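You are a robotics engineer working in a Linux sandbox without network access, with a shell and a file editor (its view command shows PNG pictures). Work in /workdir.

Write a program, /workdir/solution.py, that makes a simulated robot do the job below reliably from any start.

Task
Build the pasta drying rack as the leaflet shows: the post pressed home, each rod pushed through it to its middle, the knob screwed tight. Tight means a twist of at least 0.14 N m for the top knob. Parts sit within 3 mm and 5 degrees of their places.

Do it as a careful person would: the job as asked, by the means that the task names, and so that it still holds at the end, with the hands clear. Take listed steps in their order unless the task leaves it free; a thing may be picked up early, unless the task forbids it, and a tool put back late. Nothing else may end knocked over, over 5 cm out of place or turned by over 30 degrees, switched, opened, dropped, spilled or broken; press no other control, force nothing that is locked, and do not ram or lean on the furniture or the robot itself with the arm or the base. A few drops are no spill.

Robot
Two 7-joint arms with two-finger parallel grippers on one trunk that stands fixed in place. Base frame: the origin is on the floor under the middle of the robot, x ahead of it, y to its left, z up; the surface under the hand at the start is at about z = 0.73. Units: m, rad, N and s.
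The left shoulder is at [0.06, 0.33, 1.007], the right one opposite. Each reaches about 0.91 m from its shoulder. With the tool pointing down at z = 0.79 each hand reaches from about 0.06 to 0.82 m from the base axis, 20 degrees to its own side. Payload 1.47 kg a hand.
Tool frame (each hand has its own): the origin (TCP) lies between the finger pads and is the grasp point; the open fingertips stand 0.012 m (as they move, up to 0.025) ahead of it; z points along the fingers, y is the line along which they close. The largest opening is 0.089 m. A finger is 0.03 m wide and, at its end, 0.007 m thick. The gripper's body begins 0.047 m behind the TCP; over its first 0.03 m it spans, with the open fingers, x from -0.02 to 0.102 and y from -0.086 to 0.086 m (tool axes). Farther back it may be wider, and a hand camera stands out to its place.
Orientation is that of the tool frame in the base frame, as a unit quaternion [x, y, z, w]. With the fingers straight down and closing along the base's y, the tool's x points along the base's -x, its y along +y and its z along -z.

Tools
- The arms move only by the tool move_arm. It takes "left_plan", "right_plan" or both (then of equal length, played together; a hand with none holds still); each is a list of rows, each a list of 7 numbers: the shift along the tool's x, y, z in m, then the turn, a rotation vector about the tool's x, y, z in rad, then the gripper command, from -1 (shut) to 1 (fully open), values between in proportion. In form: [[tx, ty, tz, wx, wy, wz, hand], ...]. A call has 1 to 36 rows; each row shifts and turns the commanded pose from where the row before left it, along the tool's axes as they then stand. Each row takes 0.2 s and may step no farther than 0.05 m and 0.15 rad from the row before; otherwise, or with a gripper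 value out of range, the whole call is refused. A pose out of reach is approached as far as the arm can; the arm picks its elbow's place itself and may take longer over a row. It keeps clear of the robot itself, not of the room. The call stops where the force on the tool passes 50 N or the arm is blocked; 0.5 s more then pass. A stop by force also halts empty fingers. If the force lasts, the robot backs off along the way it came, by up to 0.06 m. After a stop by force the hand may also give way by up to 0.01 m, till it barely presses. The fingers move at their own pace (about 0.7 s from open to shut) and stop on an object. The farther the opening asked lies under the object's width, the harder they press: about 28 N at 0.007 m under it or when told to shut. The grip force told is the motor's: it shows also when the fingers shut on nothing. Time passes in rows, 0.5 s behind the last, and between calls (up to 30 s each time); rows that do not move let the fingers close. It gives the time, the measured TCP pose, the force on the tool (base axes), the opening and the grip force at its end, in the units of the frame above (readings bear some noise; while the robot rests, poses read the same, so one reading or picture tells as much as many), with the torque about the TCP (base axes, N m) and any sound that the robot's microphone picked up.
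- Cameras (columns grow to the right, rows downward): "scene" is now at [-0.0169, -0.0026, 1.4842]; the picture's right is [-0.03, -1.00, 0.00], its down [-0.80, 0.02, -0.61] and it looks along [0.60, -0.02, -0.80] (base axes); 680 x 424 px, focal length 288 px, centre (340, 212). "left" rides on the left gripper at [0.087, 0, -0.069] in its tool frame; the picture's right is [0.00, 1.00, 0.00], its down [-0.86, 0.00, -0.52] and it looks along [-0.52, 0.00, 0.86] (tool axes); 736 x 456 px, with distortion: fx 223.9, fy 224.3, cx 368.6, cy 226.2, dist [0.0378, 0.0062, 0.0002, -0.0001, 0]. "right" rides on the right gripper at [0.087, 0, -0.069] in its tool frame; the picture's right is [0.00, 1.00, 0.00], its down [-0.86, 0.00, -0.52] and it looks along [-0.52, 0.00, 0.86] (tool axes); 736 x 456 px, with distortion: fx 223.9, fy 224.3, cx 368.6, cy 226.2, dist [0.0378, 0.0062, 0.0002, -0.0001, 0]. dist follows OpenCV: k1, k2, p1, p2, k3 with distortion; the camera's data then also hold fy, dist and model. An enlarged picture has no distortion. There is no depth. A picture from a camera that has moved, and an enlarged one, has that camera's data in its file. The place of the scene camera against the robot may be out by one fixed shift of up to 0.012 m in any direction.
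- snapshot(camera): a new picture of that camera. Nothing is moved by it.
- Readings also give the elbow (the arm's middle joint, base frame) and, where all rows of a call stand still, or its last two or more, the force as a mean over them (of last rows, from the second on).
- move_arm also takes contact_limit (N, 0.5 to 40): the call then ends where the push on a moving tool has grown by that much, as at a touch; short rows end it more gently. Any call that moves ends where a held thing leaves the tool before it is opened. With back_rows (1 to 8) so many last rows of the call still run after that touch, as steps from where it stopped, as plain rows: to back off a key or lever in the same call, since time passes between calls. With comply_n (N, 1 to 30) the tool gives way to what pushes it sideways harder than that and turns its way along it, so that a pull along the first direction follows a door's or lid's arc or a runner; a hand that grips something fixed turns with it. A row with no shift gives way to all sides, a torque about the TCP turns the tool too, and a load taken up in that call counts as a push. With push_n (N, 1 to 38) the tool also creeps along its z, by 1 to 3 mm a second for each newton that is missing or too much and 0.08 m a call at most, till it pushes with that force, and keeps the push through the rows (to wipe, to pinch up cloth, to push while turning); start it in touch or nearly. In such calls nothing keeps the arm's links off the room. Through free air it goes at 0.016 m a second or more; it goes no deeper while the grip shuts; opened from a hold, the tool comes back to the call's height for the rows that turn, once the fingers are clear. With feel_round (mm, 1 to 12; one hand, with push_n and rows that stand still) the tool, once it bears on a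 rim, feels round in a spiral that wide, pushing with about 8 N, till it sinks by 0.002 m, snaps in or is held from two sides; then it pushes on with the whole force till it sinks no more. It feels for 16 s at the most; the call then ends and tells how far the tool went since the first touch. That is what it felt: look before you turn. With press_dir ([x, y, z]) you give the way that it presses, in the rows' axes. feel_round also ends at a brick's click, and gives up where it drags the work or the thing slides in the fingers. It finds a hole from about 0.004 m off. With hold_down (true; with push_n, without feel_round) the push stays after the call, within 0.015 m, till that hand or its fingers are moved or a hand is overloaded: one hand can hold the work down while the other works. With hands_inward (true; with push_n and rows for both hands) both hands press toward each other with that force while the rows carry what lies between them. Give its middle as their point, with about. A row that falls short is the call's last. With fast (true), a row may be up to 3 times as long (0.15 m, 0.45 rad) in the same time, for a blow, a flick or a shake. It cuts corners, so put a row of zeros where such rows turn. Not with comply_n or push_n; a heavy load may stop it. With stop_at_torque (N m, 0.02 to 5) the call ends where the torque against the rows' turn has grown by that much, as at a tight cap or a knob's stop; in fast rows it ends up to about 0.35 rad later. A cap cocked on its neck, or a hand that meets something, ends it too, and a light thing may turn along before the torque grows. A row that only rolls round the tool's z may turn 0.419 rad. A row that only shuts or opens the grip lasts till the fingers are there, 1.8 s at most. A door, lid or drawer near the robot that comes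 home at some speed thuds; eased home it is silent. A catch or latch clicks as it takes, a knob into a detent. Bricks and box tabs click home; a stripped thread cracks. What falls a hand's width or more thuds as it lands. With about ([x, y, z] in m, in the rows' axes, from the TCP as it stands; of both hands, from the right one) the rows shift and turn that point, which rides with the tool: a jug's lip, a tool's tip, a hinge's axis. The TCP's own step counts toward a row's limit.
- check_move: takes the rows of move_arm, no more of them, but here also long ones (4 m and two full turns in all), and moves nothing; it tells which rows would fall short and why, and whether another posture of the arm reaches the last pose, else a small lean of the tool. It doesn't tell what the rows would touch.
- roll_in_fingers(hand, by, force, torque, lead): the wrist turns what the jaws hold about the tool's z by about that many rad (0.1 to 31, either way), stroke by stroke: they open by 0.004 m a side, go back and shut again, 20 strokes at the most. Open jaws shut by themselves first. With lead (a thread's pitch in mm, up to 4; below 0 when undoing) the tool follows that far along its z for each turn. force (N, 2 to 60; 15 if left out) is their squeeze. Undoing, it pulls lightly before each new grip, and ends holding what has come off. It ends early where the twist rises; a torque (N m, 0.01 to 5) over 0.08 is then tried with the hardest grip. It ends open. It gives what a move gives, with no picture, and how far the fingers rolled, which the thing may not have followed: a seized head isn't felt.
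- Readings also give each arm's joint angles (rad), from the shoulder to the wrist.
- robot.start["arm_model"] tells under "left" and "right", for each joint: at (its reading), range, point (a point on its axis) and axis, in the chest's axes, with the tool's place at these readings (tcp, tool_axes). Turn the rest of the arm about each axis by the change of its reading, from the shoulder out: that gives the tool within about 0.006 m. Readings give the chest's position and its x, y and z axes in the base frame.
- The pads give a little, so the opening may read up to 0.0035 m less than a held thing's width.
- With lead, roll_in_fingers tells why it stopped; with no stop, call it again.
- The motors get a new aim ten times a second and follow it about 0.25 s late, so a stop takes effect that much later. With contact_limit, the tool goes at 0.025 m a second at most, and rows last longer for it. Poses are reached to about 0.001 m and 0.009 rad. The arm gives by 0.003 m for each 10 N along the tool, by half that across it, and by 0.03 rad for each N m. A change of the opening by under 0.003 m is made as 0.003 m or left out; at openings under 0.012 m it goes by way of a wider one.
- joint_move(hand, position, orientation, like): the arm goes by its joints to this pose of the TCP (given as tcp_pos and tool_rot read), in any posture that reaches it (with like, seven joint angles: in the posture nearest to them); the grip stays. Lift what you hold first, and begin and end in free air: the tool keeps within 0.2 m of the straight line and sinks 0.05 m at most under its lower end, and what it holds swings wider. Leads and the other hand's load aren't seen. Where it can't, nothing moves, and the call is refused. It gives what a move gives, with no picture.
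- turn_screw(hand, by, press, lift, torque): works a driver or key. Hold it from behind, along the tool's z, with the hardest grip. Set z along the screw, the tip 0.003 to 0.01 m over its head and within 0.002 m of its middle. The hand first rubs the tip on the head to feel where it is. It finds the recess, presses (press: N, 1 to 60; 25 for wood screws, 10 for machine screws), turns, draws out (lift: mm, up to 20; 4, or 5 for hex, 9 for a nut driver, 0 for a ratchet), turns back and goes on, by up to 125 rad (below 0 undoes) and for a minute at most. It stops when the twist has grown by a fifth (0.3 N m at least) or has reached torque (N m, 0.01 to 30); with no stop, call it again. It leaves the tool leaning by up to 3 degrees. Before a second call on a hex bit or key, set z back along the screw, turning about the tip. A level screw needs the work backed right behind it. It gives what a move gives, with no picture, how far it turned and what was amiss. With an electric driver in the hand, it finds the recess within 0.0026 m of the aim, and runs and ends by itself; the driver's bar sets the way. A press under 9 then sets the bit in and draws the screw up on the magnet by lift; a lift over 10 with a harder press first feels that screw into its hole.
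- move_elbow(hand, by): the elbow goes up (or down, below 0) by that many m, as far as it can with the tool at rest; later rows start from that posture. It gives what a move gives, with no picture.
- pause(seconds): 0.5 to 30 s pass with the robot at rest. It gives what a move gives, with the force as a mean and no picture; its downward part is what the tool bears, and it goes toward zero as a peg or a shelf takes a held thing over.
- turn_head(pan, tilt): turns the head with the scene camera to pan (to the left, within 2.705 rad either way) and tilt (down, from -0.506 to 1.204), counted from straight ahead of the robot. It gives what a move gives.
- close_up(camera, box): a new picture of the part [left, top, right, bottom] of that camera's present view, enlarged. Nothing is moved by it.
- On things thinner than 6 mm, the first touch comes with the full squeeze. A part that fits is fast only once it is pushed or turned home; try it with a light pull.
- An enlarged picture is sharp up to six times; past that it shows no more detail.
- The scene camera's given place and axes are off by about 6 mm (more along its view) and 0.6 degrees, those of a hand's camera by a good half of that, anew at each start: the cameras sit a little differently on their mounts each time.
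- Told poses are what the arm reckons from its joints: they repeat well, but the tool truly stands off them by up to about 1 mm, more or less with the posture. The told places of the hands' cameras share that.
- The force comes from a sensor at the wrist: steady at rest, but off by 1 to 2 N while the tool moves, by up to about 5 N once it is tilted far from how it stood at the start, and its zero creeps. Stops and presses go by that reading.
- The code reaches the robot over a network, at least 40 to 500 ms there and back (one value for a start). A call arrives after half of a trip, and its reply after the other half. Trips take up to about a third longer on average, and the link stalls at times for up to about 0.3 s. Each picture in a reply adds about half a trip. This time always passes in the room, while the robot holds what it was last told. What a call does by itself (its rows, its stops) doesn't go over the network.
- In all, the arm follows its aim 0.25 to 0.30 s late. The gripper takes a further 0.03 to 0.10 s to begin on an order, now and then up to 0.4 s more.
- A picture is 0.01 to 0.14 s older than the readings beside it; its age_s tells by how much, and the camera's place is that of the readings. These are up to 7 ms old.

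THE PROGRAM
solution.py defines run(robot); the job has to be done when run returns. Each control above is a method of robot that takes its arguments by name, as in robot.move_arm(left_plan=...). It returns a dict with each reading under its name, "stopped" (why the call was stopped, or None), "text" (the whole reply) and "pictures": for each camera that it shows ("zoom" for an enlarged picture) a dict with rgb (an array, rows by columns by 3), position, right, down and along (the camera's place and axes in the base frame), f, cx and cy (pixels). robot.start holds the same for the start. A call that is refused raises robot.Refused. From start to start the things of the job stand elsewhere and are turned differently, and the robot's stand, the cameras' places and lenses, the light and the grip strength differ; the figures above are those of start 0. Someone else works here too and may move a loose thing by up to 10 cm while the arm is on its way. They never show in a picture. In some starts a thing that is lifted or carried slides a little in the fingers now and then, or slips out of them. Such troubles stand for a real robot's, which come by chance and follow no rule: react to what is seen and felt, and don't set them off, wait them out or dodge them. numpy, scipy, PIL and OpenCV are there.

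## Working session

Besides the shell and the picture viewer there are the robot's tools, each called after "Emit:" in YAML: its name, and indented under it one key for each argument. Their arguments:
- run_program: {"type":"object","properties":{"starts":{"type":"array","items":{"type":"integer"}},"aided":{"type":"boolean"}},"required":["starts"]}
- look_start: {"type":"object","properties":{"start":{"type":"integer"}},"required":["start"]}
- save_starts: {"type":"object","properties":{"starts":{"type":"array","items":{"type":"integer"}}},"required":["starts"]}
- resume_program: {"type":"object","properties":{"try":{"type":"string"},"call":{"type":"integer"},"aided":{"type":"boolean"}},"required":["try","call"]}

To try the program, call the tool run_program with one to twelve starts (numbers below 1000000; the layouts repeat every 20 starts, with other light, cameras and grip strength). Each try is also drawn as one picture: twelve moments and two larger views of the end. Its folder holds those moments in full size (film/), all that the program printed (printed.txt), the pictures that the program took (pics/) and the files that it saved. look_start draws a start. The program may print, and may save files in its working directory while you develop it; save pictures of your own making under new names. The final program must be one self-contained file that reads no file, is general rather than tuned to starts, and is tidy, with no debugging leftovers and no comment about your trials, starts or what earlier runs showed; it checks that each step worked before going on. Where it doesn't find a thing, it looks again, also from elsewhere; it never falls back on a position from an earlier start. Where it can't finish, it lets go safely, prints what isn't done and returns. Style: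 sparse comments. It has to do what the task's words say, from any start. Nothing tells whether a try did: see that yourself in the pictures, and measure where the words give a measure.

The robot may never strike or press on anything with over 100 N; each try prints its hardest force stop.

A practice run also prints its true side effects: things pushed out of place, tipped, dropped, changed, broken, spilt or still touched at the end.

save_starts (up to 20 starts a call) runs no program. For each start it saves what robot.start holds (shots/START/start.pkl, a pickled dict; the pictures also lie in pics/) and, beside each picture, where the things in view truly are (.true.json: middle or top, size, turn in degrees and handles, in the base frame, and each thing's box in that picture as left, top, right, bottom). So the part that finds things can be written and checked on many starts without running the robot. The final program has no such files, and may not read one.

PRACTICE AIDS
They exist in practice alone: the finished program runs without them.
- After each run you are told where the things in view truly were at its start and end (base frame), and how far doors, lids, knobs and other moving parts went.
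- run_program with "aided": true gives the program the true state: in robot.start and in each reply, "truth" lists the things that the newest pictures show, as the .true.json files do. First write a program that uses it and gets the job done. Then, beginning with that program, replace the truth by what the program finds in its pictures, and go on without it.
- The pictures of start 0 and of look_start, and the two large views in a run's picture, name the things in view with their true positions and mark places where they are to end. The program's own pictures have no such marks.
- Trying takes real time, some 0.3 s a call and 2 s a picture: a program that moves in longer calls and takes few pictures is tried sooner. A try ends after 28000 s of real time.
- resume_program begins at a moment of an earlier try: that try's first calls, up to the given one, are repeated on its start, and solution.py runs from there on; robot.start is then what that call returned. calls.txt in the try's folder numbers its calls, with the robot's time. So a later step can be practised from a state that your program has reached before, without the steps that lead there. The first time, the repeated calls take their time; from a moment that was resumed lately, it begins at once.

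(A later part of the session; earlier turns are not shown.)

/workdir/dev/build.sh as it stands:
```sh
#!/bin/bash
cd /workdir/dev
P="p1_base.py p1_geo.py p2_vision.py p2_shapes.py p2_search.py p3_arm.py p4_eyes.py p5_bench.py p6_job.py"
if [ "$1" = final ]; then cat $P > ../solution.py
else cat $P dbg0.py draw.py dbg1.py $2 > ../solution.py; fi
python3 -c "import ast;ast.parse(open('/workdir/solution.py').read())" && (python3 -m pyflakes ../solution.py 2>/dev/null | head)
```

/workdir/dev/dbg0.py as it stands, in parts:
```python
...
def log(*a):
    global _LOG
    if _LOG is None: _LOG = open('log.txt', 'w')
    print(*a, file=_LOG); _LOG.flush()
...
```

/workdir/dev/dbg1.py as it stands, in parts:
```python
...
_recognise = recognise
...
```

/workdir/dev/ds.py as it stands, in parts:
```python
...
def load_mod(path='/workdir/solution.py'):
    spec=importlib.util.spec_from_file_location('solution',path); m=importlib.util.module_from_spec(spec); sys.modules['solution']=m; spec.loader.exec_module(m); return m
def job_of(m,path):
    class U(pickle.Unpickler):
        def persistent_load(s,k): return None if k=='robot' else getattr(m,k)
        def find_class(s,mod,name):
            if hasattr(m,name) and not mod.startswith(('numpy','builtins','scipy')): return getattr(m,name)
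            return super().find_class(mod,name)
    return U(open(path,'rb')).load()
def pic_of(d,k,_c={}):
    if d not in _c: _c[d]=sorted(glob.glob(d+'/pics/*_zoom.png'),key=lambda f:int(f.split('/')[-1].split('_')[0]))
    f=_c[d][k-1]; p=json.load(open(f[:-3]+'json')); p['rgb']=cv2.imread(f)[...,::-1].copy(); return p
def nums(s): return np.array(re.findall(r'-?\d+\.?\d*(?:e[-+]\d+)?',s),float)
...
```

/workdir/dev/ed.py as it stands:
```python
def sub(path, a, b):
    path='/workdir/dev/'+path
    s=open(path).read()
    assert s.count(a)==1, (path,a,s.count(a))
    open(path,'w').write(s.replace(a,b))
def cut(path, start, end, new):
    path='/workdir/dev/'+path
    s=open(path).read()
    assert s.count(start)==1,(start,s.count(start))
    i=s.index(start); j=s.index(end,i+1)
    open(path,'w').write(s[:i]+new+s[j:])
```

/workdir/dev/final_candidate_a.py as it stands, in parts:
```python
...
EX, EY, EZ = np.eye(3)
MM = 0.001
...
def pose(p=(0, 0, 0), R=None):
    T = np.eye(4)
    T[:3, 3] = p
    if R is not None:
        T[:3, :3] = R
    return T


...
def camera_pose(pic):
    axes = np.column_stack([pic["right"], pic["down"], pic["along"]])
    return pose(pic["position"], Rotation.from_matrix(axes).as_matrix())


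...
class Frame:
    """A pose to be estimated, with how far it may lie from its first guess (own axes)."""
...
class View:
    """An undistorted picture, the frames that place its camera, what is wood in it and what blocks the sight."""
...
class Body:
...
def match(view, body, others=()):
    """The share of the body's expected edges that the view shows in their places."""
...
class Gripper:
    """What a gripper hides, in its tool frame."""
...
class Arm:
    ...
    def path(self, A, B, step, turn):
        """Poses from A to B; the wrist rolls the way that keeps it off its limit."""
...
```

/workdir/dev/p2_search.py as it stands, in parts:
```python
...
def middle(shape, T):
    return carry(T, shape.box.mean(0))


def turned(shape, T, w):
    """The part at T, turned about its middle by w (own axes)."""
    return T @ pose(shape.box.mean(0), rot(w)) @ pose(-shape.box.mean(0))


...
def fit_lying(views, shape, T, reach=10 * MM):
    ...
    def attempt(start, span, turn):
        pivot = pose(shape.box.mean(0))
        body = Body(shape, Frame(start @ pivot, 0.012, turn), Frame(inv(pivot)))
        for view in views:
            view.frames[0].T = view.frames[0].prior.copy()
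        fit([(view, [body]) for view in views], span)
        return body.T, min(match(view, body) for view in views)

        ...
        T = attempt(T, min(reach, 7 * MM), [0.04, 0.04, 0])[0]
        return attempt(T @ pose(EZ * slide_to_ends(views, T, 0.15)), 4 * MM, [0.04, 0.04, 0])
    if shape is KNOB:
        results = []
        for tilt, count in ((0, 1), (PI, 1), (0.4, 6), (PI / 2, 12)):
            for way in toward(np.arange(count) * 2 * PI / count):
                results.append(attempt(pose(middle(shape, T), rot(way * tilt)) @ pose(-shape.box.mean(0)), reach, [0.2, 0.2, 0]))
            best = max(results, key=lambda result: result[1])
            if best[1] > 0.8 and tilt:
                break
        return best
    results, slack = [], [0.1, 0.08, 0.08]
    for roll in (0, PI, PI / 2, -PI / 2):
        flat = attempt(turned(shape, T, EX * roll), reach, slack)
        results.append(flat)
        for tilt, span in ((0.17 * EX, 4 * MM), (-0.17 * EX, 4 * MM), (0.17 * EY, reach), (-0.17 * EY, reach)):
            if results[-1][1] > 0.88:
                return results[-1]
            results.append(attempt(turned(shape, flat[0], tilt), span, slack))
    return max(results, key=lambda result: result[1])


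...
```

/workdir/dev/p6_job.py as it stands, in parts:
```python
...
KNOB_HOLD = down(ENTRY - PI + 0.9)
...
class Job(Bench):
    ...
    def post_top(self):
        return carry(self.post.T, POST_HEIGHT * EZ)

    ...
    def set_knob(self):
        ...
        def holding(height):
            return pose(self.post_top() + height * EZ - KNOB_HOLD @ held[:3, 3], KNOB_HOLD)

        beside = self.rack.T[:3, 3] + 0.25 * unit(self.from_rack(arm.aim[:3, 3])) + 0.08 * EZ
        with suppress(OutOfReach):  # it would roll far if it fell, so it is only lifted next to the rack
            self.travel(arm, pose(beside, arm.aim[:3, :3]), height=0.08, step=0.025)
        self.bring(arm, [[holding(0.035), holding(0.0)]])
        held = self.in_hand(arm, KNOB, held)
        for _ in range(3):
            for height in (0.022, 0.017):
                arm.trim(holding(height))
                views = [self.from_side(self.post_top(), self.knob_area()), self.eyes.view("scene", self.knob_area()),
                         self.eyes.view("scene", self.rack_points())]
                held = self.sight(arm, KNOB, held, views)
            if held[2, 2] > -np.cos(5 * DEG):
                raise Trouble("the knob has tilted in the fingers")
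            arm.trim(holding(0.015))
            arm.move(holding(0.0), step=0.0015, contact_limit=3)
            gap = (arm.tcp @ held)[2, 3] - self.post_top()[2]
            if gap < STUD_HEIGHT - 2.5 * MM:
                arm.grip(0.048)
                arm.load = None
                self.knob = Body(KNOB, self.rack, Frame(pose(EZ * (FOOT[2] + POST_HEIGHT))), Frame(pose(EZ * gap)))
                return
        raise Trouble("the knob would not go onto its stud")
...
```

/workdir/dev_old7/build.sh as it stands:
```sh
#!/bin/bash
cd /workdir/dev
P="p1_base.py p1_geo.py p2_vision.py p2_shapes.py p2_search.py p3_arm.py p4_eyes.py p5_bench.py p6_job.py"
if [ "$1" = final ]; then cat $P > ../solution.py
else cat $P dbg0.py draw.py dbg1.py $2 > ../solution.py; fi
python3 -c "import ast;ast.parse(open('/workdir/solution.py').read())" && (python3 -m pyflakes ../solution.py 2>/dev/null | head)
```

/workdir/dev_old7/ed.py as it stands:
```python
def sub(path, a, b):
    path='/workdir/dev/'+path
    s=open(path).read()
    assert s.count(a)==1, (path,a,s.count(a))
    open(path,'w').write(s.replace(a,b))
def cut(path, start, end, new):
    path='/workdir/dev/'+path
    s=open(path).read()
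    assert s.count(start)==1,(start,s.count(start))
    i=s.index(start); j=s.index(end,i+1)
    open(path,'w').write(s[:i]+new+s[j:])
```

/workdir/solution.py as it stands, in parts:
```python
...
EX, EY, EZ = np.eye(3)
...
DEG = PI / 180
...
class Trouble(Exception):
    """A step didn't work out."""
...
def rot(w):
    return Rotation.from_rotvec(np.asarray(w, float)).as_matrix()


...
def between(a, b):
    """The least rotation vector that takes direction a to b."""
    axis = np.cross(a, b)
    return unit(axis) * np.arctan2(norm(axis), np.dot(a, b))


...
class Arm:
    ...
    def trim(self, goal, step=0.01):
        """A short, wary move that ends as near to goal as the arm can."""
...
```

```bash
cd /workdir; cat > /tmp/e3.py <<'EOF'
import sys; sys.path.insert(0,'dev')
from ed import *
sub('p2_search.py','''            if best[1] > 0.8 and tilt:
                break
        return best
''','''            if best[1] > 0.8 and tilt:
                break
        for way in (EX, -EX, EY, -EY) if 0.5 < best[1] < 0.9 else ():
            results.append(attempt(turned(shape, best[0], 0.15 * way), 2 * MM, [0.2, 0.2, 0]))
        return max(results, key=lambda result: result[1])
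''')
EOF
python3 /tmp/e3.py; dev/build.sh dev; cat > dev/t18.py <<'EOF'
import sys; sys.path.insert(0,'/workdir/dev')
from ds import *
import time
m=load_mod()
np.set_printoptions(precision=3,suppress=True)
cases=[]
for d in sorted(glob.glob('/workdir/runs/02[679]_*')+glob.glob('/workdir/runs/033_*')):
    last=None
    for l in open(d+'/log.txt'):
        x=re.match(r'#(\d+) pic(\d+) (\w+)',l)
        if x: last=(x.group(3),int(x.group(2)))
        x=re.match(r'  recognise knob hand \[(.*?)\] axis \[(.*?)\] share (.*)',l)
        if x and 0.5<float(x.group(3))<0.9: cases.append((d,last,nums(x.group(1)),nums(x.group(2)),float(x.group(3))))
for d,(name,k),c,ax,sh in cases:
    job=job_of(m,sorted(glob.glob(d+'/ck*.pkl'))[5]); e=job.eyes; pic=pic_of(d,k)
    stance=m.Frame(m.camera_pose(pic)@m.inv(e.nominal[name]),0.5*m.MM,0.001)
    hand=m.Body(m.Gripper(0.049),m.Frame(m.camera_pose(pic)@m.inv(e.nominal[name])))
    v=m.View(pic,[stance,e.mount[name]],e.table[name],[hand])
    T=m.pose([c[0],c[1],job.table+0.005]); t=time.time()
    T,s=m._recognise(v,m.KNOB,T,0.01)
    print(d[-12:],k,'was',c,ax,sh,'now',m.middle(m.KNOB,T),T[:3,2],round(s,2),'%.1fs'%(time.time()-t))
EOF
cd /tmp && python3 /workdir/dev/t18.py
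```

```text
/026_start46 196 was [ 0.581 -0.266  0.754] [ 0. -0.  1.] 0.88 now [ 0.581 -0.266  0.754] [ 0.    -0.001  1.   ] 0.88 0.2s
/026_start50 195 was [ 0.66  -0.479  0.746] [-0.03  0.01  1.  ] 0.81 now [ 0.661 -0.48   0.745] [ 0.009 -0.     1.   ] 0.94 0.1s
/026_start59 192 was [ 0.426 -0.395  0.752] [-0.34 -0.    0.94] 0.82 now [ 0.426 -0.395  0.751] [-0.408 -0.003  0.913] 0.92 0.1s
027_start100 195 was [ 0.427 -0.388  0.752] [-0.34 -0.    0.94] 0.87 now [ 0.426 -0.388  0.751] [-0.419 -0.002  0.908] 0.92 0.2s
/029_start65 177 was [ 0.528 -0.421  0.753] [ 0. -0.  1.] 0.89 now [ 0.528 -0.421  0.753] [ 0.003 -0.001  1.   ] 0.89 0.1s
/029_start65 186 was [ 0.522 -0.405  0.754] [-0.98  0.01 -0.19] 0.87 now [ 0.522 -0.405  0.754] [-0.982  0.005 -0.19 ] 0.88 0.8s
/029_start72 173 was [ 0.542 -0.265  0.758] [ 0.16 -0.03  0.99] 0.78 now [ 0.544 -0.265  0.762] [0.121 0.004 0.993] 0.83 0.7s
/029_start72 176 was [ 0.547 -0.231  0.745] [ 0.04 -0.02 -1.  ] 0.78 now [ 0.547 -0.231  0.747] [ 0.043  0.01  -0.999] 0.8 0.7s
/029_start72 179 was [ 0.547 -0.231  0.751] [-0.02 -0.1   1.  ] 0.73 now [ 0.547 -0.231  0.751] [-0.019 -0.097  0.995] 0.73 0.6s
/029_start72 191 was [ 0.55  -0.23   0.751] [-0.09  0.03  1.  ] 0.74 now [ 0.55  -0.23   0.751] [-0.014  0.072  0.997] 0.74 0.7s
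/029_start72 194 was [ 0.55  -0.229  0.751] [-0.02 -0.11  0.99] 0.73 now [ 0.55  -0.229  0.751] [-0.025 -0.114  0.993] 0.73 0.7s
/029_start72 240 was [ 0.765 -0.497  0.745] [-0.79 -0.58 -0.21] 0.86 now [ 0.765 -0.497  0.745] [-0.79  -0.578 -0.207] 0.87 0.7s
/029_start72 247 was [ 0.628 -0.546  0.746] [ 0. -0.  1.] 0.89 now [ 0.628 -0.546  0.746] [ 0.001 -0.004  1.   ] 0.9 0.1s
/029_start75 164 was [ 0.489 -0.325  0.754] [ 0. -0.  1.] 0.89 now [ 0.489 -0.325  0.754] [ 0.001 -0.003  1.   ] 0.89 0.2s
/029_start77 176 was [ 0.47  -0.305  0.757] [-0.91  0.29  0.29] 0.89 now [ 0.47  -0.305  0.757] [-0.911  0.289  0.293] 0.89 0.8s
/029_start77 179 was [ 0.48  -0.298  0.754] [ 0.97 -0.22 -0.11] 0.88 now [ 0.48  -0.298  0.754] [ 0.967 -0.228 -0.11 ] 0.88 0.8s
/029_start78 164 was [ 0.411 -0.354  0.752] [-0.32  0.93 -0.19] 0.87 now [ 0.411 -0.354  0.752] [-0.317  0.93  -0.188] 0.87 1.2s
033_start119 190 was [ 0.426 -0.395  0.752] [-0.28 -0.01  0.96] 0.83 now [ 0.426 -0.395  0.751] [-0.404 -0.     0.915] 0.91 0.4s
033_start119 215 was [ 0.426 -0.396  0.752] [-0.3  -0.01  0.96] 0.85 now [ 0.425 -0.395  0.751] [-0.393  0.     0.92 ] 0.92 0.4s
```

```bash
cd /workdir; cat > /tmp/e4.py <<'EOF'
import sys; sys.path.insert(0,'dev')
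from ed import *
sub('p6_job.py','''            return pose(self.post_top() + height * EZ - KNOB_HOLD @ held[:3, 3], KNOB_HOLD)
''','''            R = rot(between(KNOB_HOLD @ held[:3, 2], EZ)) @ KNOB_HOLD
            return pose(self.post_top() + height * EZ - R @ held[:3, 3], R)
''')
sub('p6_job.py','''            for height in (0.022, 0.017):
                arm.trim(holding(height))
''','''            for height in (0.022, 0.017):
                if held[2, 2] > -np.cos(12 * DEG):
                    raise Trouble("the knob has tilted in the fingers")
                arm.trim(holding(height))
''')
sub('p6_job.py','''            if held[2, 2] > -np.cos(5 * DEG):
                raise Trouble("the knob has tilted in the fingers")
''','')
EOF
python3 /tmp/e4.py; dev/build.sh final; cp solution.py dev/final_candidate_b.py; dev/build.sh dev; sed -n '/def set_knob/,/would not go onto/p' dev/p6_job.py
```

```text
    def set_knob(self):
        """Brings the knob and leaves it on its stud."""
        arm = self.right
        held = self.fetch_knob()

        def holding(height):
            R = rot(between(KNOB_HOLD @ held[:3, 2], EZ)) @ KNOB_HOLD
            return pose(self.post_top() + height * EZ - R @ held[:3, 3], R)

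        beside = self.rack.T[:3, 3] + 0.25 * unit(self.from_rack(arm.aim[:3, 3])) + 0.08 * EZ
        with suppress(OutOfReach):  # it would roll far if it fell, so it is only lifted next to the rack
            self.travel(arm, pose(beside, arm.aim[:3, :3]), height=0.08, step=0.025)
        self.bring(arm, [[holding(0.035), holding(0.0)]])
        held = self.in_hand(arm, KNOB, held)
        for _ in range(3):
            for height in (0.022, 0.017):
                if held[2, 2] > -np.cos(12 * DEG):
                    raise Trouble("the knob has tilted in the fingers")
                arm.trim(holding(height))
                views = [self.from_side(self.post_top(), self.knob_area()), self.eyes.view("scene", self.knob_area()),
                         self.eyes.view("scene", self.rack_points())]
                held = self.sight(arm, KNOB, held, views)
            arm.trim(holding(0.015))
            arm.move(holding(0.0), step=0.0015, contact_limit=3)
            gap = (arm.tcp @ held)[2, 3] - self.post_top()[2]
            if gap < STUD_HEIGHT - 2.5 * MM:
                arm.grip(0.048)
                arm.load = None
                self.knob = Body(KNOB, self.rack, Frame(pose(EZ * (FOOT[2] + POST_HEIGHT))), Frame(pose(EZ * gap)))
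                return
        raise Trouble("the knob would not go onto its stud")
```

Emit:
run_program:
  starts: [124,125,126,127,128,129,130,131,139,140,141,142]

```text
start 124: the program ran to its end; ended at 1295 s after 695 calls; force stops 0; side effects: none; picture: runs/034_start124/film.png
truly, at the start (base frame, m): lower rack foot middle [0.623, -0.139, 0.745], turned -95.0 degrees; notched cross foot middle [0.702, -0.554, 0.752], turned 82.0 degrees; drying rod middle [0.59, 0.264, 0.754], turned 0.0 degrees; drying rod middle [0.59, 0.234, 0.754], turned 0.0 degrees; drying rod middle [0.59, 0.204, 0.754], turned 0.0 degrees; drying rod middle [0.59, 0.174, 0.754], turned 0.0 degrees; drying rod middle [0.59, 0.144, 0.754], turned 0.0 degrees; drying rod middle [0.59, 0.114, 0.754], turned 0.0 degrees; drying rod middle [0.59, 0.086, 0.754], turned 0.0 degrees; drying rod middle [0.59, 0.054, 0.754], turned 0.0 degrees; drying rod middle [0.59, 0.024, 0.754], turned 0.0 degrees; drilled post middle [0.608, -0.407, 0.762], turned -90.0 degrees; top knob middle [0.433, -0.576, 0.745], turned -77.0 degrees; rod board middle [0.59, 0.145, 0.741], turned -90.0 degrees; post board middle [0.605, -0.445, 0.744], turned -90.0 degrees
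truly, at the end (base frame, m): lower rack foot middle [0.537, -0.159, 0.745], turned 15.0 degrees; notched cross foot middle [0.537, -0.159, 0.745], turned 15.0 degrees; drying rod middle [0.538, -0.16, 1.038], turned 96.0 degrees; drying rod middle [0.537, -0.16, 1.018], turned 73.0 degrees; drying rod middle [0.537, -0.159, 0.999], turned 53.0 degrees; drying rod middle [0.537, -0.159, 0.979], turned 33.0 degrees; drying rod middle [0.537, -0.159, 0.96], turned 13.0 degrees; drying rod middle [0.537, -0.159, 0.94], turned -6.0 degrees; drying rod middle [0.536, -0.158, 0.921], turned -27.0 degrees; drying rod middle [0.537, -0.158, 0.901], turned -47.0 degrees; drying rod middle [0.537, -0.159, 0.882], turned -67.0 degrees; drilled post middle [0.537, -0.159, 0.903], turned -165.0 degrees; top knob middle [0.537, -0.159, 1.076], turned -81.0 degrees; post board middle [0.604, -0.446, 0.744], turned -90.0 degrees
the rack is built

start 125: the program ran to its end; ended at 1497 s after 707 calls; force stops 0; side effects: none; picture: runs/034_start125/film.png
truly, at the start (base frame, m): lower rack foot middle [0.624, -0.129, 0.745], turned -85.0 degrees; notched cross foot middle [0.654, -0.535, 0.75], turned 76.0 degrees; drying rod middle [0.59, 0.314, 0.754], turned 0.0 degrees; drying rod middle [0.59, 0.284, 0.754], turned 0.0 degrees; drying rod middle [0.59, 0.254, 0.754], turned 0.0 degrees; drying rod middle [0.59, 0.224, 0.754], turned 0.0 degrees; drying rod middle [0.59, 0.194, 0.754], turned 0.0 degrees; drying rod middle [0.59, 0.164, 0.754], turned 0.0 degrees; drying rod middle [0.59, 0.136, 0.754], turned 0.0 degrees; drying rod middle [0.59, 0.104, 0.754], turned 0.0 degrees; drying rod middle [0.59, 0.074, 0.754], turned 0.0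 degrees; drilled post middle [0.592, -0.363, 0.762], turned -89.0 degrees; top knob middle [0.529, -0.421, 0.753], turned -45.0 degrees; rod board middle [0.59, 0.195, 0.741], turned -90.0 degrees; post board middle [0.59, -0.401, 0.744], turned -89.0 degrees
truly, at the end (base frame, m): lower rack foot middle [0.531, -0.107, 0.745], turned -167.0 degrees; notched cross foot middle [0.531, -0.107, 0.745], turned 14.0 degrees; drying rod middle [0.531, -0.105, 1.038], turned 95.0 degrees; drying rod middle [0.531, -0.107, 1.018], turned 74.0 degrees; drying rod middle [0.531, -0.107, 0.999], turned 55.0 degrees; drying rod middle [0.531, -0.107, 0.979], turned 35.0 degrees; drying rod middle [0.531, -0.107, 0.96], turned 15.0 degrees; drying rod middle [0.53, -0.107, 0.94], turned -5.0 degrees; drying rod middle [0.53, -0.106, 0.921], turned -25.0 degrees; drying rod middle [0.531, -0.106, 0.901], turned -45.0 degrees; drying rod middle [0.531, -0.105, 0.882], turned -65.0 degrees; drilled post middle [0.531, -0.107, 0.903], turned -167.0 degrees; top knob middle [0.531, -0.107, 1.076], turned -71.0 degrees; post board middle [0.59, -0.401, 0.744], turned -89.0 degrees
the rack is built

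start 126: the program ran to its end; ended at 1604 s after 748 calls; force stops 0; side effects: none; picture: runs/034_start126/film.png
truly, at the start (base frame, m): lower rack foot middle [0.569, 0.055, 0.745], turned -95.0 degrees; notched cross foot middle [0.468, -0.363, 0.75], turned -90.0 degrees; drying rod middle [0.54, 0.464, 0.754], turned 0.0 degrees; drying rod middle [0.54, 0.434, 0.754], turned 0.0 degrees; drying rod middle [0.54, 0.404, 0.754], turned 0.0 degrees; drying rod middle [0.54, 0.374, 0.754], turned 0.0 degrees; drying rod middle [0.54, 0.344, 0.754], turned 0.0 degrees; drying rod middle [0.54, 0.314, 0.754], turned 0.0 degrees; drying rod middle [0.54, 0.286, 0.754], turned 0.0 degrees; drying rod middle [0.54, 0.254, 0.754], turned 0.0 degrees; drying rod middle [0.54, 0.224, 0.754], turned 0.0 degrees; drilled post middle [0.558, -0.207, 0.762], turned -90.0 degrees; top knob middle [0.581, -0.265, 0.753], turned -2.0 degrees; rod board middle [0.54, 0.345, 0.741], turned -90.0 degrees; post board middle [0.555, -0.245, 0.744], turned -90.0 degrees
truly, at the end (base frame, m): lower rack foot middle [0.512, 0.007, 0.745], turned 14.0 degrees; notched cross foot middle [0.512, 0.007, 0.745], turned -167.0 degrees; drying rod middle [0.512, 0.007, 1.038], turned 94.0 degrees; drying rod middle [0.511, 0.006, 1.018], turned 75.0 degrees; drying rod middle [0.511, 0.006, 0.999], turned 55.0 degrees; drying rod middle [0.511, 0.006, 0.979], turned 36.0 degrees; drying rod middle [0.511, 0.007, 0.96], turned 16.0 degrees; drying rod middle [0.51, 0.007, 0.94], turned -4.0 degrees; drying rod middle [0.511, 0.007, 0.921], turned -25.0 degrees; drying rod middle [0.512, 0.007, 0.901], turned -44.0 degrees; drying rod middle [0.511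, 0.007, 0.882], turned -65.0 degrees; drilled post middle [0.512, 0.007, 0.903], turned -165.0 degrees; top knob middle [0.512, 0.007, 1.076], turned -44.0 degrees; rod board middle [0.54, 0.344, 0.741], turned -90.0 degrees; post board middle [0.555, -0.245, 0.744], turned -90.0 degrees
rod 8: the rack can't be made out
the rack is built

start 127: the program ran to its end; ended at 1482 s after 705 calls; force stops 0; side effects: none; picture: runs/034_start127/film.png
truly, at the start (base frame, m): lower rack foot middle [0.52, -0.096, 0.745], turned -89.0 degrees; notched cross foot middle [0.516, -0.421, 0.753], turned -90.0 degrees; drying rod middle [0.49, 0.364, 0.754], turned 0.0 degrees; drying rod middle [0.49, 0.334, 0.754], turned 0.0 degrees; drying rod middle [0.49, 0.304, 0.754], turned 0.0 degrees; drying rod middle [0.49, 0.274, 0.754], turned 0.0 degrees; drying rod middle [0.49, 0.244, 0.754], turned 0.0 degrees; drying rod middle [0.49, 0.214, 0.754], turned 0.0 degrees; drying rod middle [0.49, 0.186, 0.754], turned 0.0 degrees; drying rod middle [0.49, 0.154, 0.754], turned 0.0 degrees; drying rod middle [0.49, 0.124, 0.754], turned 0.0 degrees; drilled post middle [0.479, -0.328, 0.762], turned -90.0 degrees; top knob middle [0.349, -0.452, 0.753], turned -105.0 degrees; rod board middle [0.49, 0.245, 0.741], turned -90.0 degrees; post board middle [0.476, -0.366, 0.744], turned -90.0 degrees
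truly, at the end (base frame, m): lower rack foot middle [0.485, -0.052, 0.745], turned -163.0 degrees; notched cross foot middle [0.485, -0.052, 0.745], turned -162.0 degrees; drying rod middle [0.485, -0.051, 1.038], turned 99.0 degrees; drying rod middle [0.485, -0.053, 1.018], turned 77.0 degrees; drying rod middle [0.484, -0.052, 0.999], turned 57.0 degrees; drying rod middle [0.485, -0.052, 0.979], turned 37.0 degrees; drying rod middle [0.485, -0.052, 0.96], turned 17.0 degrees; drying rod middle [0.485, -0.052, 0.94], turned -3.0 degrees; drying rod middle [0.485, -0.052, 0.921], turned -23.0 degrees; drying rod middle [0.485, -0.052, 0.901], turned -43.0 degrees; drying rod middle [0.485, -0.052, 0.882], turned -63.0 degrees; drilled post middle [0.485, -0.052, 0.903], turned -163.0 degrees; top knob middle [0.485, -0.052, 1.076], turned -120.0 degrees; post board middle [0.476, -0.366, 0.744], turned -90.0 degrees; rod board middle [0.49, 0.245, 0.741], turned -90.0 degrees
fit the cross foot: the right hand fell short by 0.264 m (stopped in row 7 (right hand): the held thing left the tool; the commanded pose is now the measured one)
the rack is built

start 128: the program ran to its end; ended at 1286 s after 708 calls; force stops 0; side effects: none; picture: runs/034_start128/film.png
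truly, at the start (base frame, m): lower rack foot middle [0.637, -0.111, 0.745], turned -90.0 degrees; notched cross foot middle [0.489, -0.484, 0.751], turned 3.0 degrees; drying rod middle [0.59, 0.364, 0.754], turned 0.0 degrees; drying rod middle [0.59, 0.334, 0.754], turned 0.0 degrees; drying rod middle [0.59, 0.304, 0.754], turned 0.0 degrees; drying rod middle [0.59, 0.274, 0.754], turned 0.0 degrees; drying rod middle [0.59, 0.244, 0.754], turned 0.0 degrees; drying rod middle [0.59, 0.214, 0.754], turned 0.0 degrees; drying rod middle [0.59, 0.186, 0.754], turned 0.0 degrees; drying rod middle [0.59, 0.154, 0.754], turned 0.0 degrees; drying rod middle [0.59, 0.124, 0.754], turned 0.0 degrees; drilled post middle [0.597, -0.318, 0.762], turned -92.0 degrees; top knob middle [0.45, -0.255, 0.753], turned -104.0 degrees; rod board middle [0.59, 0.245, 0.741], turned -90.0 degrees; post board middle [0.592, -0.356, 0.744], turned -92.0 degrees
truly, at the end (base frame, m): lower rack foot middle [0.534, -0.063, 0.745], turned -167.0 degrees; notched cross foot middle [0.534, -0.063, 0.745], turned 14.0 degrees; drying rod middle [0.534, -0.062, 1.038], turned 95.0 degrees; drying rod middle [0.534, -0.062, 1.018], turned 74.0 degrees; drying rod middle [0.534, -0.063, 0.999], turned 54.0 degrees; drying rod middle [0.534, -0.063, 0.979], turned 34.0 degrees; drying rod middle [0.535, -0.063, 0.96], turned 14.0 degrees; drying rod middle [0.533, -0.063, 0.94], turned -6.0 degrees; drying rod middle [0.533, -0.062, 0.921], turned -26.0 degrees; drying rod middle [0.534, -0.063, 0.901], turned -46.0 degrees; drying rod middle [0.535, -0.063, 0.882], turned -66.0 degrees; drilled post middle [0.534, -0.063, 0.903], turned -167.0 degrees; top knob middle [0.534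, -0.063, 1.076], turned -144.0 degrees; post board middle [0.592, -0.356, 0.744], turned -92.0 degrees; rod board middle [0.59, 0.245, 0.741], turned -90.0 degrees
the rack is built

start 129: the program ran to its end; ended at 1287 s after 663 calls; force stops 0; side effects: none; picture: runs/034_start129/film.png
truly, at the start (base frame, m): lower rack foot middle [0.52, -0.095, 0.745], turned -100.0 degrees; notched cross foot middle [0.548, -0.52, 0.75], turned -79.0 degrees; drying rod middle [0.49, 0.314, 0.754], turned 0.0 degrees; drying rod middle [0.49, 0.284, 0.754], turned 0.0 degrees; drying rod middle [0.49, 0.254, 0.754], turned 0.0 degrees; drying rod middle [0.49, 0.224, 0.754], turned 0.0 degrees; drying rod middle [0.49, 0.194, 0.754], turned 0.0 degrees; drying rod middle [0.49, 0.164, 0.754], turned 0.0 degrees; drying rod middle [0.49, 0.136, 0.754], turned 0.0 degrees; drying rod middle [0.49, 0.104, 0.754], turned 0.0 degrees; drying rod middle [0.49, 0.074, 0.754], turned 0.0 degrees; drilled post middle [0.508, -0.357, 0.762], turned -90.0 degrees; top knob middle [0.342, -0.514, 0.745], turned -16.0 degrees; rod board middle [0.49, 0.195, 0.741], turned -90.0 degrees; post board middle [0.505, -0.395, 0.744], turned -90.0 degrees
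truly, at the end (base frame, m): lower rack foot middle [0.47, -0.107, 0.745], turned 17.0 degrees; notched cross foot middle [0.47, -0.107, 0.745], turned -162.0 degrees; drying rod middle [0.47, -0.107, 1.038], turned 99.0 degrees; drying rod middle [0.47, -0.108, 1.018], turned 78.0 degrees; drying rod middle [0.469, -0.109, 0.999], turned 58.0 degrees; drying rod middle [0.47, -0.108, 0.979], turned 38.0 degrees; drying rod middle [0.469, -0.108, 0.96], turned 18.0 degrees; drying rod middle [0.47, -0.107, 0.94], turned -1.0 degrees; drying rod middle [0.47, -0.107, 0.921], turned -22.0 degrees; drying rod middle [0.47, -0.107, 0.901], turned -42.0 degrees; drying rod middle [0.47, -0.107, 0.882], turned -62.0 degrees; drilled post middle [0.47, -0.107, 0.903], turned -163.0 degrees; top knob middle [0.47, -0.107, 1.076], turned -13.0 degrees; post board middle [0.504, -0.396, 0.744], turned -90.0 degrees; rod board middle [0.49, 0.194, 0.741], turned -90.0 degrees
the rack is built

start 130: the program ran to its end; ended at 1401 s after 693 calls; force stops 0; side effects: none; picture: runs/034_start130/film.png
truly, at the start (base frame, m): lower rack foot middle [0.622, -0.063, 0.745], turned -86.0 degrees; notched cross foot middle [0.645, -0.4, 0.753], turned -90.0 degrees; drying rod middle [0.59, 0.364, 0.754], turned 0.0 degrees; drying rod middle [0.59, 0.334, 0.754], turned 0.0 degrees; drying rod middle [0.59, 0.304, 0.754], turned 0.0 degrees; drying rod middle [0.59, 0.274, 0.754], turned 0.0 degrees; drying rod middle [0.59, 0.244, 0.754], turned 0.0 degrees; drying rod middle [0.59, 0.214, 0.754], turned 0.0 degrees; drying rod middle [0.59, 0.186, 0.754], turned 0.0 degrees; drying rod middle [0.59, 0.154, 0.754], turned 0.0 degrees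; drying rod middle [0.59, 0.124, 0.754], turned 0.0 degrees; drilled post middle [0.608, -0.307, 0.762], turned -90.0 degrees; top knob middle [0.66, -0.479, 0.745], turned -152.0 degrees; post board middle [0.605, -0.345, 0.744], turned -90.0 degrees; rod board middle [0.59, 0.245, 0.741], turned -90.0 degrees
truly, at the end (base frame, m): lower rack foot middle [0.548, -0.06, 0.745], turned -166.0 degrees; notched cross foot middle [0.549, -0.06, 0.745], turned -165.0 degrees; drying rod middle [0.549, -0.061, 1.038], turned 96.0 degrees; drying rod middle [0.548, -0.061, 1.018], turned 75.0 degrees; drying rod middle [0.548, -0.061, 0.999], turned 55.0 degrees; drying rod middle [0.548, -0.06, 0.979], turned 35.0 degrees; drying rod middle [0.548, -0.06, 0.96], turned 15.0 degrees; drying rod middle [0.548, -0.06, 0.94], turned -5.0 degrees; drying rod middle [0.549, -0.06, 0.921], turned -25.0 degrees; drying rod middle [0.549, -0.06, 0.901], turned -45.0 degrees; drying rod middle [0.549, -0.061, 0.882], turned -65.0 degrees; drilled post middle [0.548, -0.06, 0.903], turned -166.0 degrees; top knob middle [0.548, -0.06, 1.076], turned -176.0 degrees; post board middle [0.605, -0.345, 0.744], turned -90.0 degrees; rod board middle [0.59, 0.245, 0.741], turned -90.0 degrees
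the rack is built

start 131: the program ran to its end; ended at 1543 s after 829 calls; force stops 0; side effects: none; picture: runs/034_start131/film.png
truly, at the start (base frame, m): lower rack foot middle [0.567, -0.08, 0.745], turned -87.0 degrees; notched cross foot middle [0.54, -0.473, 0.751], turned 158.0 degrees; drying rod middle [0.54, 0.364, 0.754], turned 0.0 degrees; drying rod middle [0.54, 0.334, 0.754], turned 0.0 degrees; drying rod middle [0.54, 0.304, 0.754], turned 0.0 degrees; drying rod middle [0.54, 0.274, 0.754], turned 0.0 degrees; drying rod middle [0.54, 0.244, 0.754], turned 0.0 degrees; drying rod middle [0.54, 0.214, 0.754], turned 0.0 degrees; drying rod middle [0.54, 0.186, 0.754], turned 0.0 degrees; drying rod middle [0.54, 0.154, 0.754], turned 0.0 degrees; drying rod middle [0.54, 0.124, 0.754], turned 0.0 degrees; drilled post middle [0.558, -0.307, 0.762], turned -90.0 degrees; top knob middle [0.375, -0.398, 0.75], turned -111.0 degrees; rod board middle [0.54, 0.245, 0.741], turned -90.0 degrees; post board middle [0.555, -0.345, 0.744], turned -90.0 degrees
truly, at the end (base frame, m): lower rack foot middle [0.5, -0.056, 0.745], turned -166.0 degrees; notched cross foot middle [0.5, -0.056, 0.745], turned 13.0 degrees; drying rod middle [0.5, -0.055, 1.038], turned 97.0 degrees; drying rod middle [0.5, -0.056, 0.979], turned 34.0 degrees; drying rod middle [0.5, -0.056, 0.999], turned 53.0 degrees; drying rod middle [0.5, -0.057, 1.018], turned 73.0 degrees; drying rod middle [0.499, -0.056, 0.96], turned 14.0 degrees; drying rod middle [0.5, -0.056, 0.94], turned -6.0 degrees; drying rod middle [0.499, -0.056, 0.921], turned -27.0 degrees; drying rod middle [0.499, -0.056, 0.901], turned -46.0 degrees; drying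 rod middle [0.5, -0.055, 0.882], turned -66.0 degrees; drilled post middle [0.5, -0.056, 0.903], turned -165.0 degrees; top knob middle [0.5, -0.056, 1.076], turned -148.0 degrees; post board middle [0.555, -0.345, 0.744], turned -90.0 degrees; rod board middle [0.54, 0.245, 0.741], turned -90.0 degrees
lay the lower foot: the right hand fell short by 0.039 m (stopped in row 16 (right hand): the held thing left the tool; the commanded pose is now the measured one)
rod 6: the left hand fell short by 0.129 m (stopped in row 8 (left hand): the held thing left the tool; the commanded pose is now the measured one)
the rack is built

start 139: the program ran to its end; ended at 1237 s after 708 calls; force stops 0; side effects: none; picture: runs/034_start139/film.png
truly, at the start (base frame, m): lower rack foot middle [0.616, -0.032, 0.745], turned 97.0 degrees; notched cross foot middle [0.643, -0.417, 0.751], turned -130.0 degrees; drying rod middle [0.59, 0.414, 0.754], turned 0.0 degrees; drying rod middle [0.59, 0.384, 0.754], turned 0.0 degrees; drying rod middle [0.59, 0.354, 0.754], turned 0.0 degrees; drying rod middle [0.59, 0.324, 0.754], turned 0.0 degrees; drying rod middle [0.59, 0.294, 0.754], turned 0.0 degrees; drying rod middle [0.59, 0.264, 0.754], turned 0.0 degrees; drying rod middle [0.59, 0.236, 0.754], turned 0.0 degrees; drying rod middle [0.59, 0.204, 0.754], turned 0.0 degrees; drying rod middle [0.59, 0.174, 0.754], turned 0.0 degrees; drilled post middle [0.608, -0.257, 0.762], turned -90.0 degrees; top knob middle [0.426, -0.394, 0.75], turned -135.0 degrees; post board middle [0.605, -0.295, 0.744], turned -90.0 degrees; rod board middle [0.59, 0.295, 0.741], turned -90.0 degrees
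truly, at the end (base frame, m): lower rack foot middle [0.549, -0.009, 0.745], turned 15.0 degrees; notched cross foot middle [0.549, -0.009, 0.745], turned -166.0 degrees; drying rod middle [0.549, -0.01, 1.038], turned 97.0 degrees; drying rod middle [0.549, -0.01, 1.018], turned 74.0 degrees; drying rod middle [0.549, -0.009, 0.999], turned 54.0 degrees; drying rod middle [0.549, -0.009, 0.979], turned 34.0 degrees; drying rod middle [0.549, -0.009, 0.96], turned 14.0 degrees; drying rod middle [0.55, -0.009, 0.94], turned -6.0 degrees; drying rod middle [0.549, -0.008, 0.921], turned -26.0 degrees; drying rod middle [0.549, -0.008, 0.901], turned -46.0 degrees; drying rod middle [0.549, -0.009, 0.882], turned -66.0 degrees; drilled post middle [0.549, -0.009, 0.903], turned -165.0 degrees; top knob middle [0.549, -0.009, 1.076], turned 157.0 degrees; rod board middle [0.59, 0.294, 0.741], turned -90.0 degrees; post board middle [0.605, -0.295, 0.744], turned -90.0 degrees
screw the knob tight: the right hand found no way
the rack is built

start 140: the program ran to its end; ended at 1263 s after 691 calls; force stops 0; side effects: none; picture: runs/034_start140/film.png
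truly, at the start (base frame, m): lower rack foot middle [0.62, -0.104, 0.745], turned -96.0 degrees; notched cross foot middle [0.637, -0.468, 0.751], turned 111.0 degrees; drying rod middle [0.59, 0.364, 0.754], turned 0.0 degrees; drying rod middle [0.59, 0.334, 0.754], turned 0.0 degrees; drying rod middle [0.59, 0.304, 0.754], turned 0.0 degrees; drying rod middle [0.59, 0.274, 0.754], turned 0.0 degrees; drying rod middle [0.59, 0.244, 0.754], turned 0.0 degrees; drying rod middle [0.59, 0.214, 0.754], turned 0.0 degrees; drying rod middle [0.59, 0.186, 0.754], turned 0.0 degrees; drying rod middle [0.59, 0.154, 0.754], turned 0.0 degrees; drying rod middle [0.59, 0.124, 0.754], turned 0.0 degrees; drilled post middle [0.608, -0.307, 0.762], turned -90.0 degrees; top knob middle [0.426, -0.388, 0.75], turned 50.0 degrees; rod board middle [0.59, 0.245, 0.741], turned -90.0 degrees; post board middle [0.605, -0.345, 0.744], turned -90.0 degrees
truly, at the end (base frame, m): lower rack foot middle [0.534, -0.06, 0.745], turned 14.0 degrees; notched cross foot middle [0.534, -0.06, 0.745], turned 15.0 degrees; drying rod middle [0.534, -0.061, 1.038], turned 97.0 degrees; drying rod middle [0.533, -0.06, 1.018], turned 76.0 degrees; drying rod middle [0.533, -0.061, 0.999], turned 56.0 degrees; drying rod middle [0.533, -0.06, 0.979], turned 36.0 degrees; drying rod middle [0.533, -0.06, 0.96], turned 16.0 degrees; drying rod middle [0.533, -0.06, 0.94], turned -4.0 degrees; drying rod middle [0.533, -0.059, 0.921], turned -24.0 degrees; drying rod middle [0.533, -0.059, 0.901], turned -44.0 degrees; drying rod middle [0.533, -0.059, 0.882], turned -64.0 degrees; drilled post middle [0.534, -0.06, 0.903], turned -165.0 degrees; top knob middle [0.534, -0.06, 1.076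], turned 9.0 degrees; post board middle [0.604, -0.346, 0.744], turned -90.0 degrees; rod board middle [0.59, 0.244, 0.741], turned -90.0 degrees
lay the lower foot: the right hand fell short by 0.152 m (stopped in row 5 (right hand): the held thing left the tool; the commanded pose is now the measured one)
the rack is built

start 141: the program ran to its end; ended at 1238 s after 717 calls; force stops 0; side effects: none; picture: runs/034_start141/film.png
truly, at the start (base frame, m): lower rack foot middle [0.477, 0.029, 0.745], turned -97.0 degrees; notched cross foot middle [0.507, -0.374, 0.751], turned -54.0 degrees; drying rod middle [0.44, 0.464, 0.754], turned 0.0 degrees; drying rod middle [0.44, 0.434, 0.754], turned 0.0 degrees; drying rod middle [0.44, 0.404, 0.754], turned 0.0 degrees; drying rod middle [0.44, 0.374, 0.754], turned 0.0 degrees; drying rod middle [0.44, 0.344, 0.754], turned 0.0 degrees; drying rod middle [0.44, 0.314, 0.754], turned 0.0 degrees; drying rod middle [0.44, 0.286, 0.754], turned 0.0 degrees; drying rod middle [0.44, 0.254, 0.754], turned 0.0 degrees; drying rod middle [0.44, 0.224, 0.754], turned 0.0 degrees; drilled post middle [0.458, -0.207, 0.762], turned -90.0 degrees; top knob middle [0.289, -0.147, 0.753], turned -89.0 degrees; rod board middle [0.44, 0.345, 0.741], turned -90.0 degrees; post board middle [0.455, -0.245, 0.744], turned -90.0 degrees; pasta rack leaflet middle [0.77, 0.035, 0.863], turned -90.0 degrees
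truly, at the end (base frame, m): lower rack foot middle [0.5, 0.038, 0.745], turned 18.0 degrees; notched cross foot middle [0.5, 0.038, 0.745], turned -163.0 degrees; drying rod middle [0.5, 0.038, 1.038], turned 99.0 degrees; drying rod middle [0.499, 0.038, 1.018], turned 79.0 degrees; drying rod middle [0.499, 0.038, 0.999], turned 59.0 degrees; drying rod middle [0.5, 0.038, 0.979], turned 39.0 degrees; drying rod middle [0.499, 0.038, 0.96], turned 19.0 degrees; drying rod middle [0.499, 0.038, 0.94], turned -1.0 degrees; drying rod middle [0.499, 0.038, 0.921], turned -20.0 degrees; drying rod middle [0.5, 0.038, 0.901], turned -41.0 degrees; drying rod middle [0.5, 0.039, 0.882], turned -61.0 degrees; drilled post middle [0.5, 0.038, 0.903], turned -162.0 degrees; top knob middle [0.5, 0.038, 1.076], turned -156.0 degrees; rod board middle [0.44, 0.344, 0.741], turned -90.0 degrees; post board middle [0.455, -0.246, 0.744], turned -90.0 degrees
lay the lower foot: the right hand fell short by 0.029 m (stopped in row 20 (right hand): the held thing left the tool; the commanded pose is now the measured one)
the rack is built

start 142: the program ran to its end; ended at 1344 s after 684 calls; force stops 0; side effects: none; picture: runs/034_start142/film.png
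truly, at the start (base frame, m): lower rack foot middle [0.663, -0.123, 0.745], turned -86.0 degrees; notched cross foot middle [0.614, -0.532, 0.751], turned -7.0 degrees; drying rod middle [0.64, 0.314, 0.754], turned 0.0 degrees; drying rod middle [0.64, 0.284, 0.754], turned 0.0 degrees; drying rod middle [0.64, 0.254, 0.754], turned 0.0 degrees; drying rod middle [0.64, 0.224, 0.754], turned 0.0 degrees; drying rod middle [0.64, 0.194, 0.754], turned 0.0 degrees; drying rod middle [0.64, 0.164, 0.754], turned 0.0 degrees; drying rod middle [0.64, 0.136, 0.754], turned 0.0 degrees; drying rod middle [0.64, 0.104, 0.754], turned 0.0 degrees; drying rod middle [0.64, 0.074, 0.754], turned 0.0 degrees; drilled post middle [0.658, -0.357, 0.762], turned -90.0 degrees; top knob middle [0.489, -0.472, 0.753], turned 137.0 degrees; post board middle [0.655, -0.395, 0.744], turned -90.0 degrees; rod board middle [0.64, 0.195, 0.741], turned -90.0 degrees
truly, at the end (base frame, m): lower rack foot middle [0.603, -0.123, 0.745], turned -162.0 degrees; notched cross foot middle [0.603, -0.123, 0.745], turned 17.0 degrees; drying rod middle [0.603, -0.121, 1.038], turned 100.0 degrees; drying rod middle [0.603, -0.123, 1.018], turned 77.0 degrees; drying rod middle [0.603, -0.123, 0.999], turned 57.0 degrees; drying rod middle [0.603, -0.123, 0.979], turned 38.0 degrees; drying rod middle [0.603, -0.123, 0.96], turned 18.0 degrees; drying rod middle [0.603, -0.123, 0.94], turned -3.0 degrees; drying rod middle [0.602, -0.122, 0.921], turned -23.0 degrees; drying rod middle [0.603, -0.122, 0.901], turned -42.0 degrees; drying rod middle [0.603, -0.123, 0.882], turned -62.0 degrees; drilled post middle [0.603, -0.123, 0.903], turned -161.0 degrees; top knob middle [0.603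, -0.123, 1.076], turned 121.0 degrees; post board middle [0.655, -0.395, 0.744], turned -90.0 degrees
the rack is built
```

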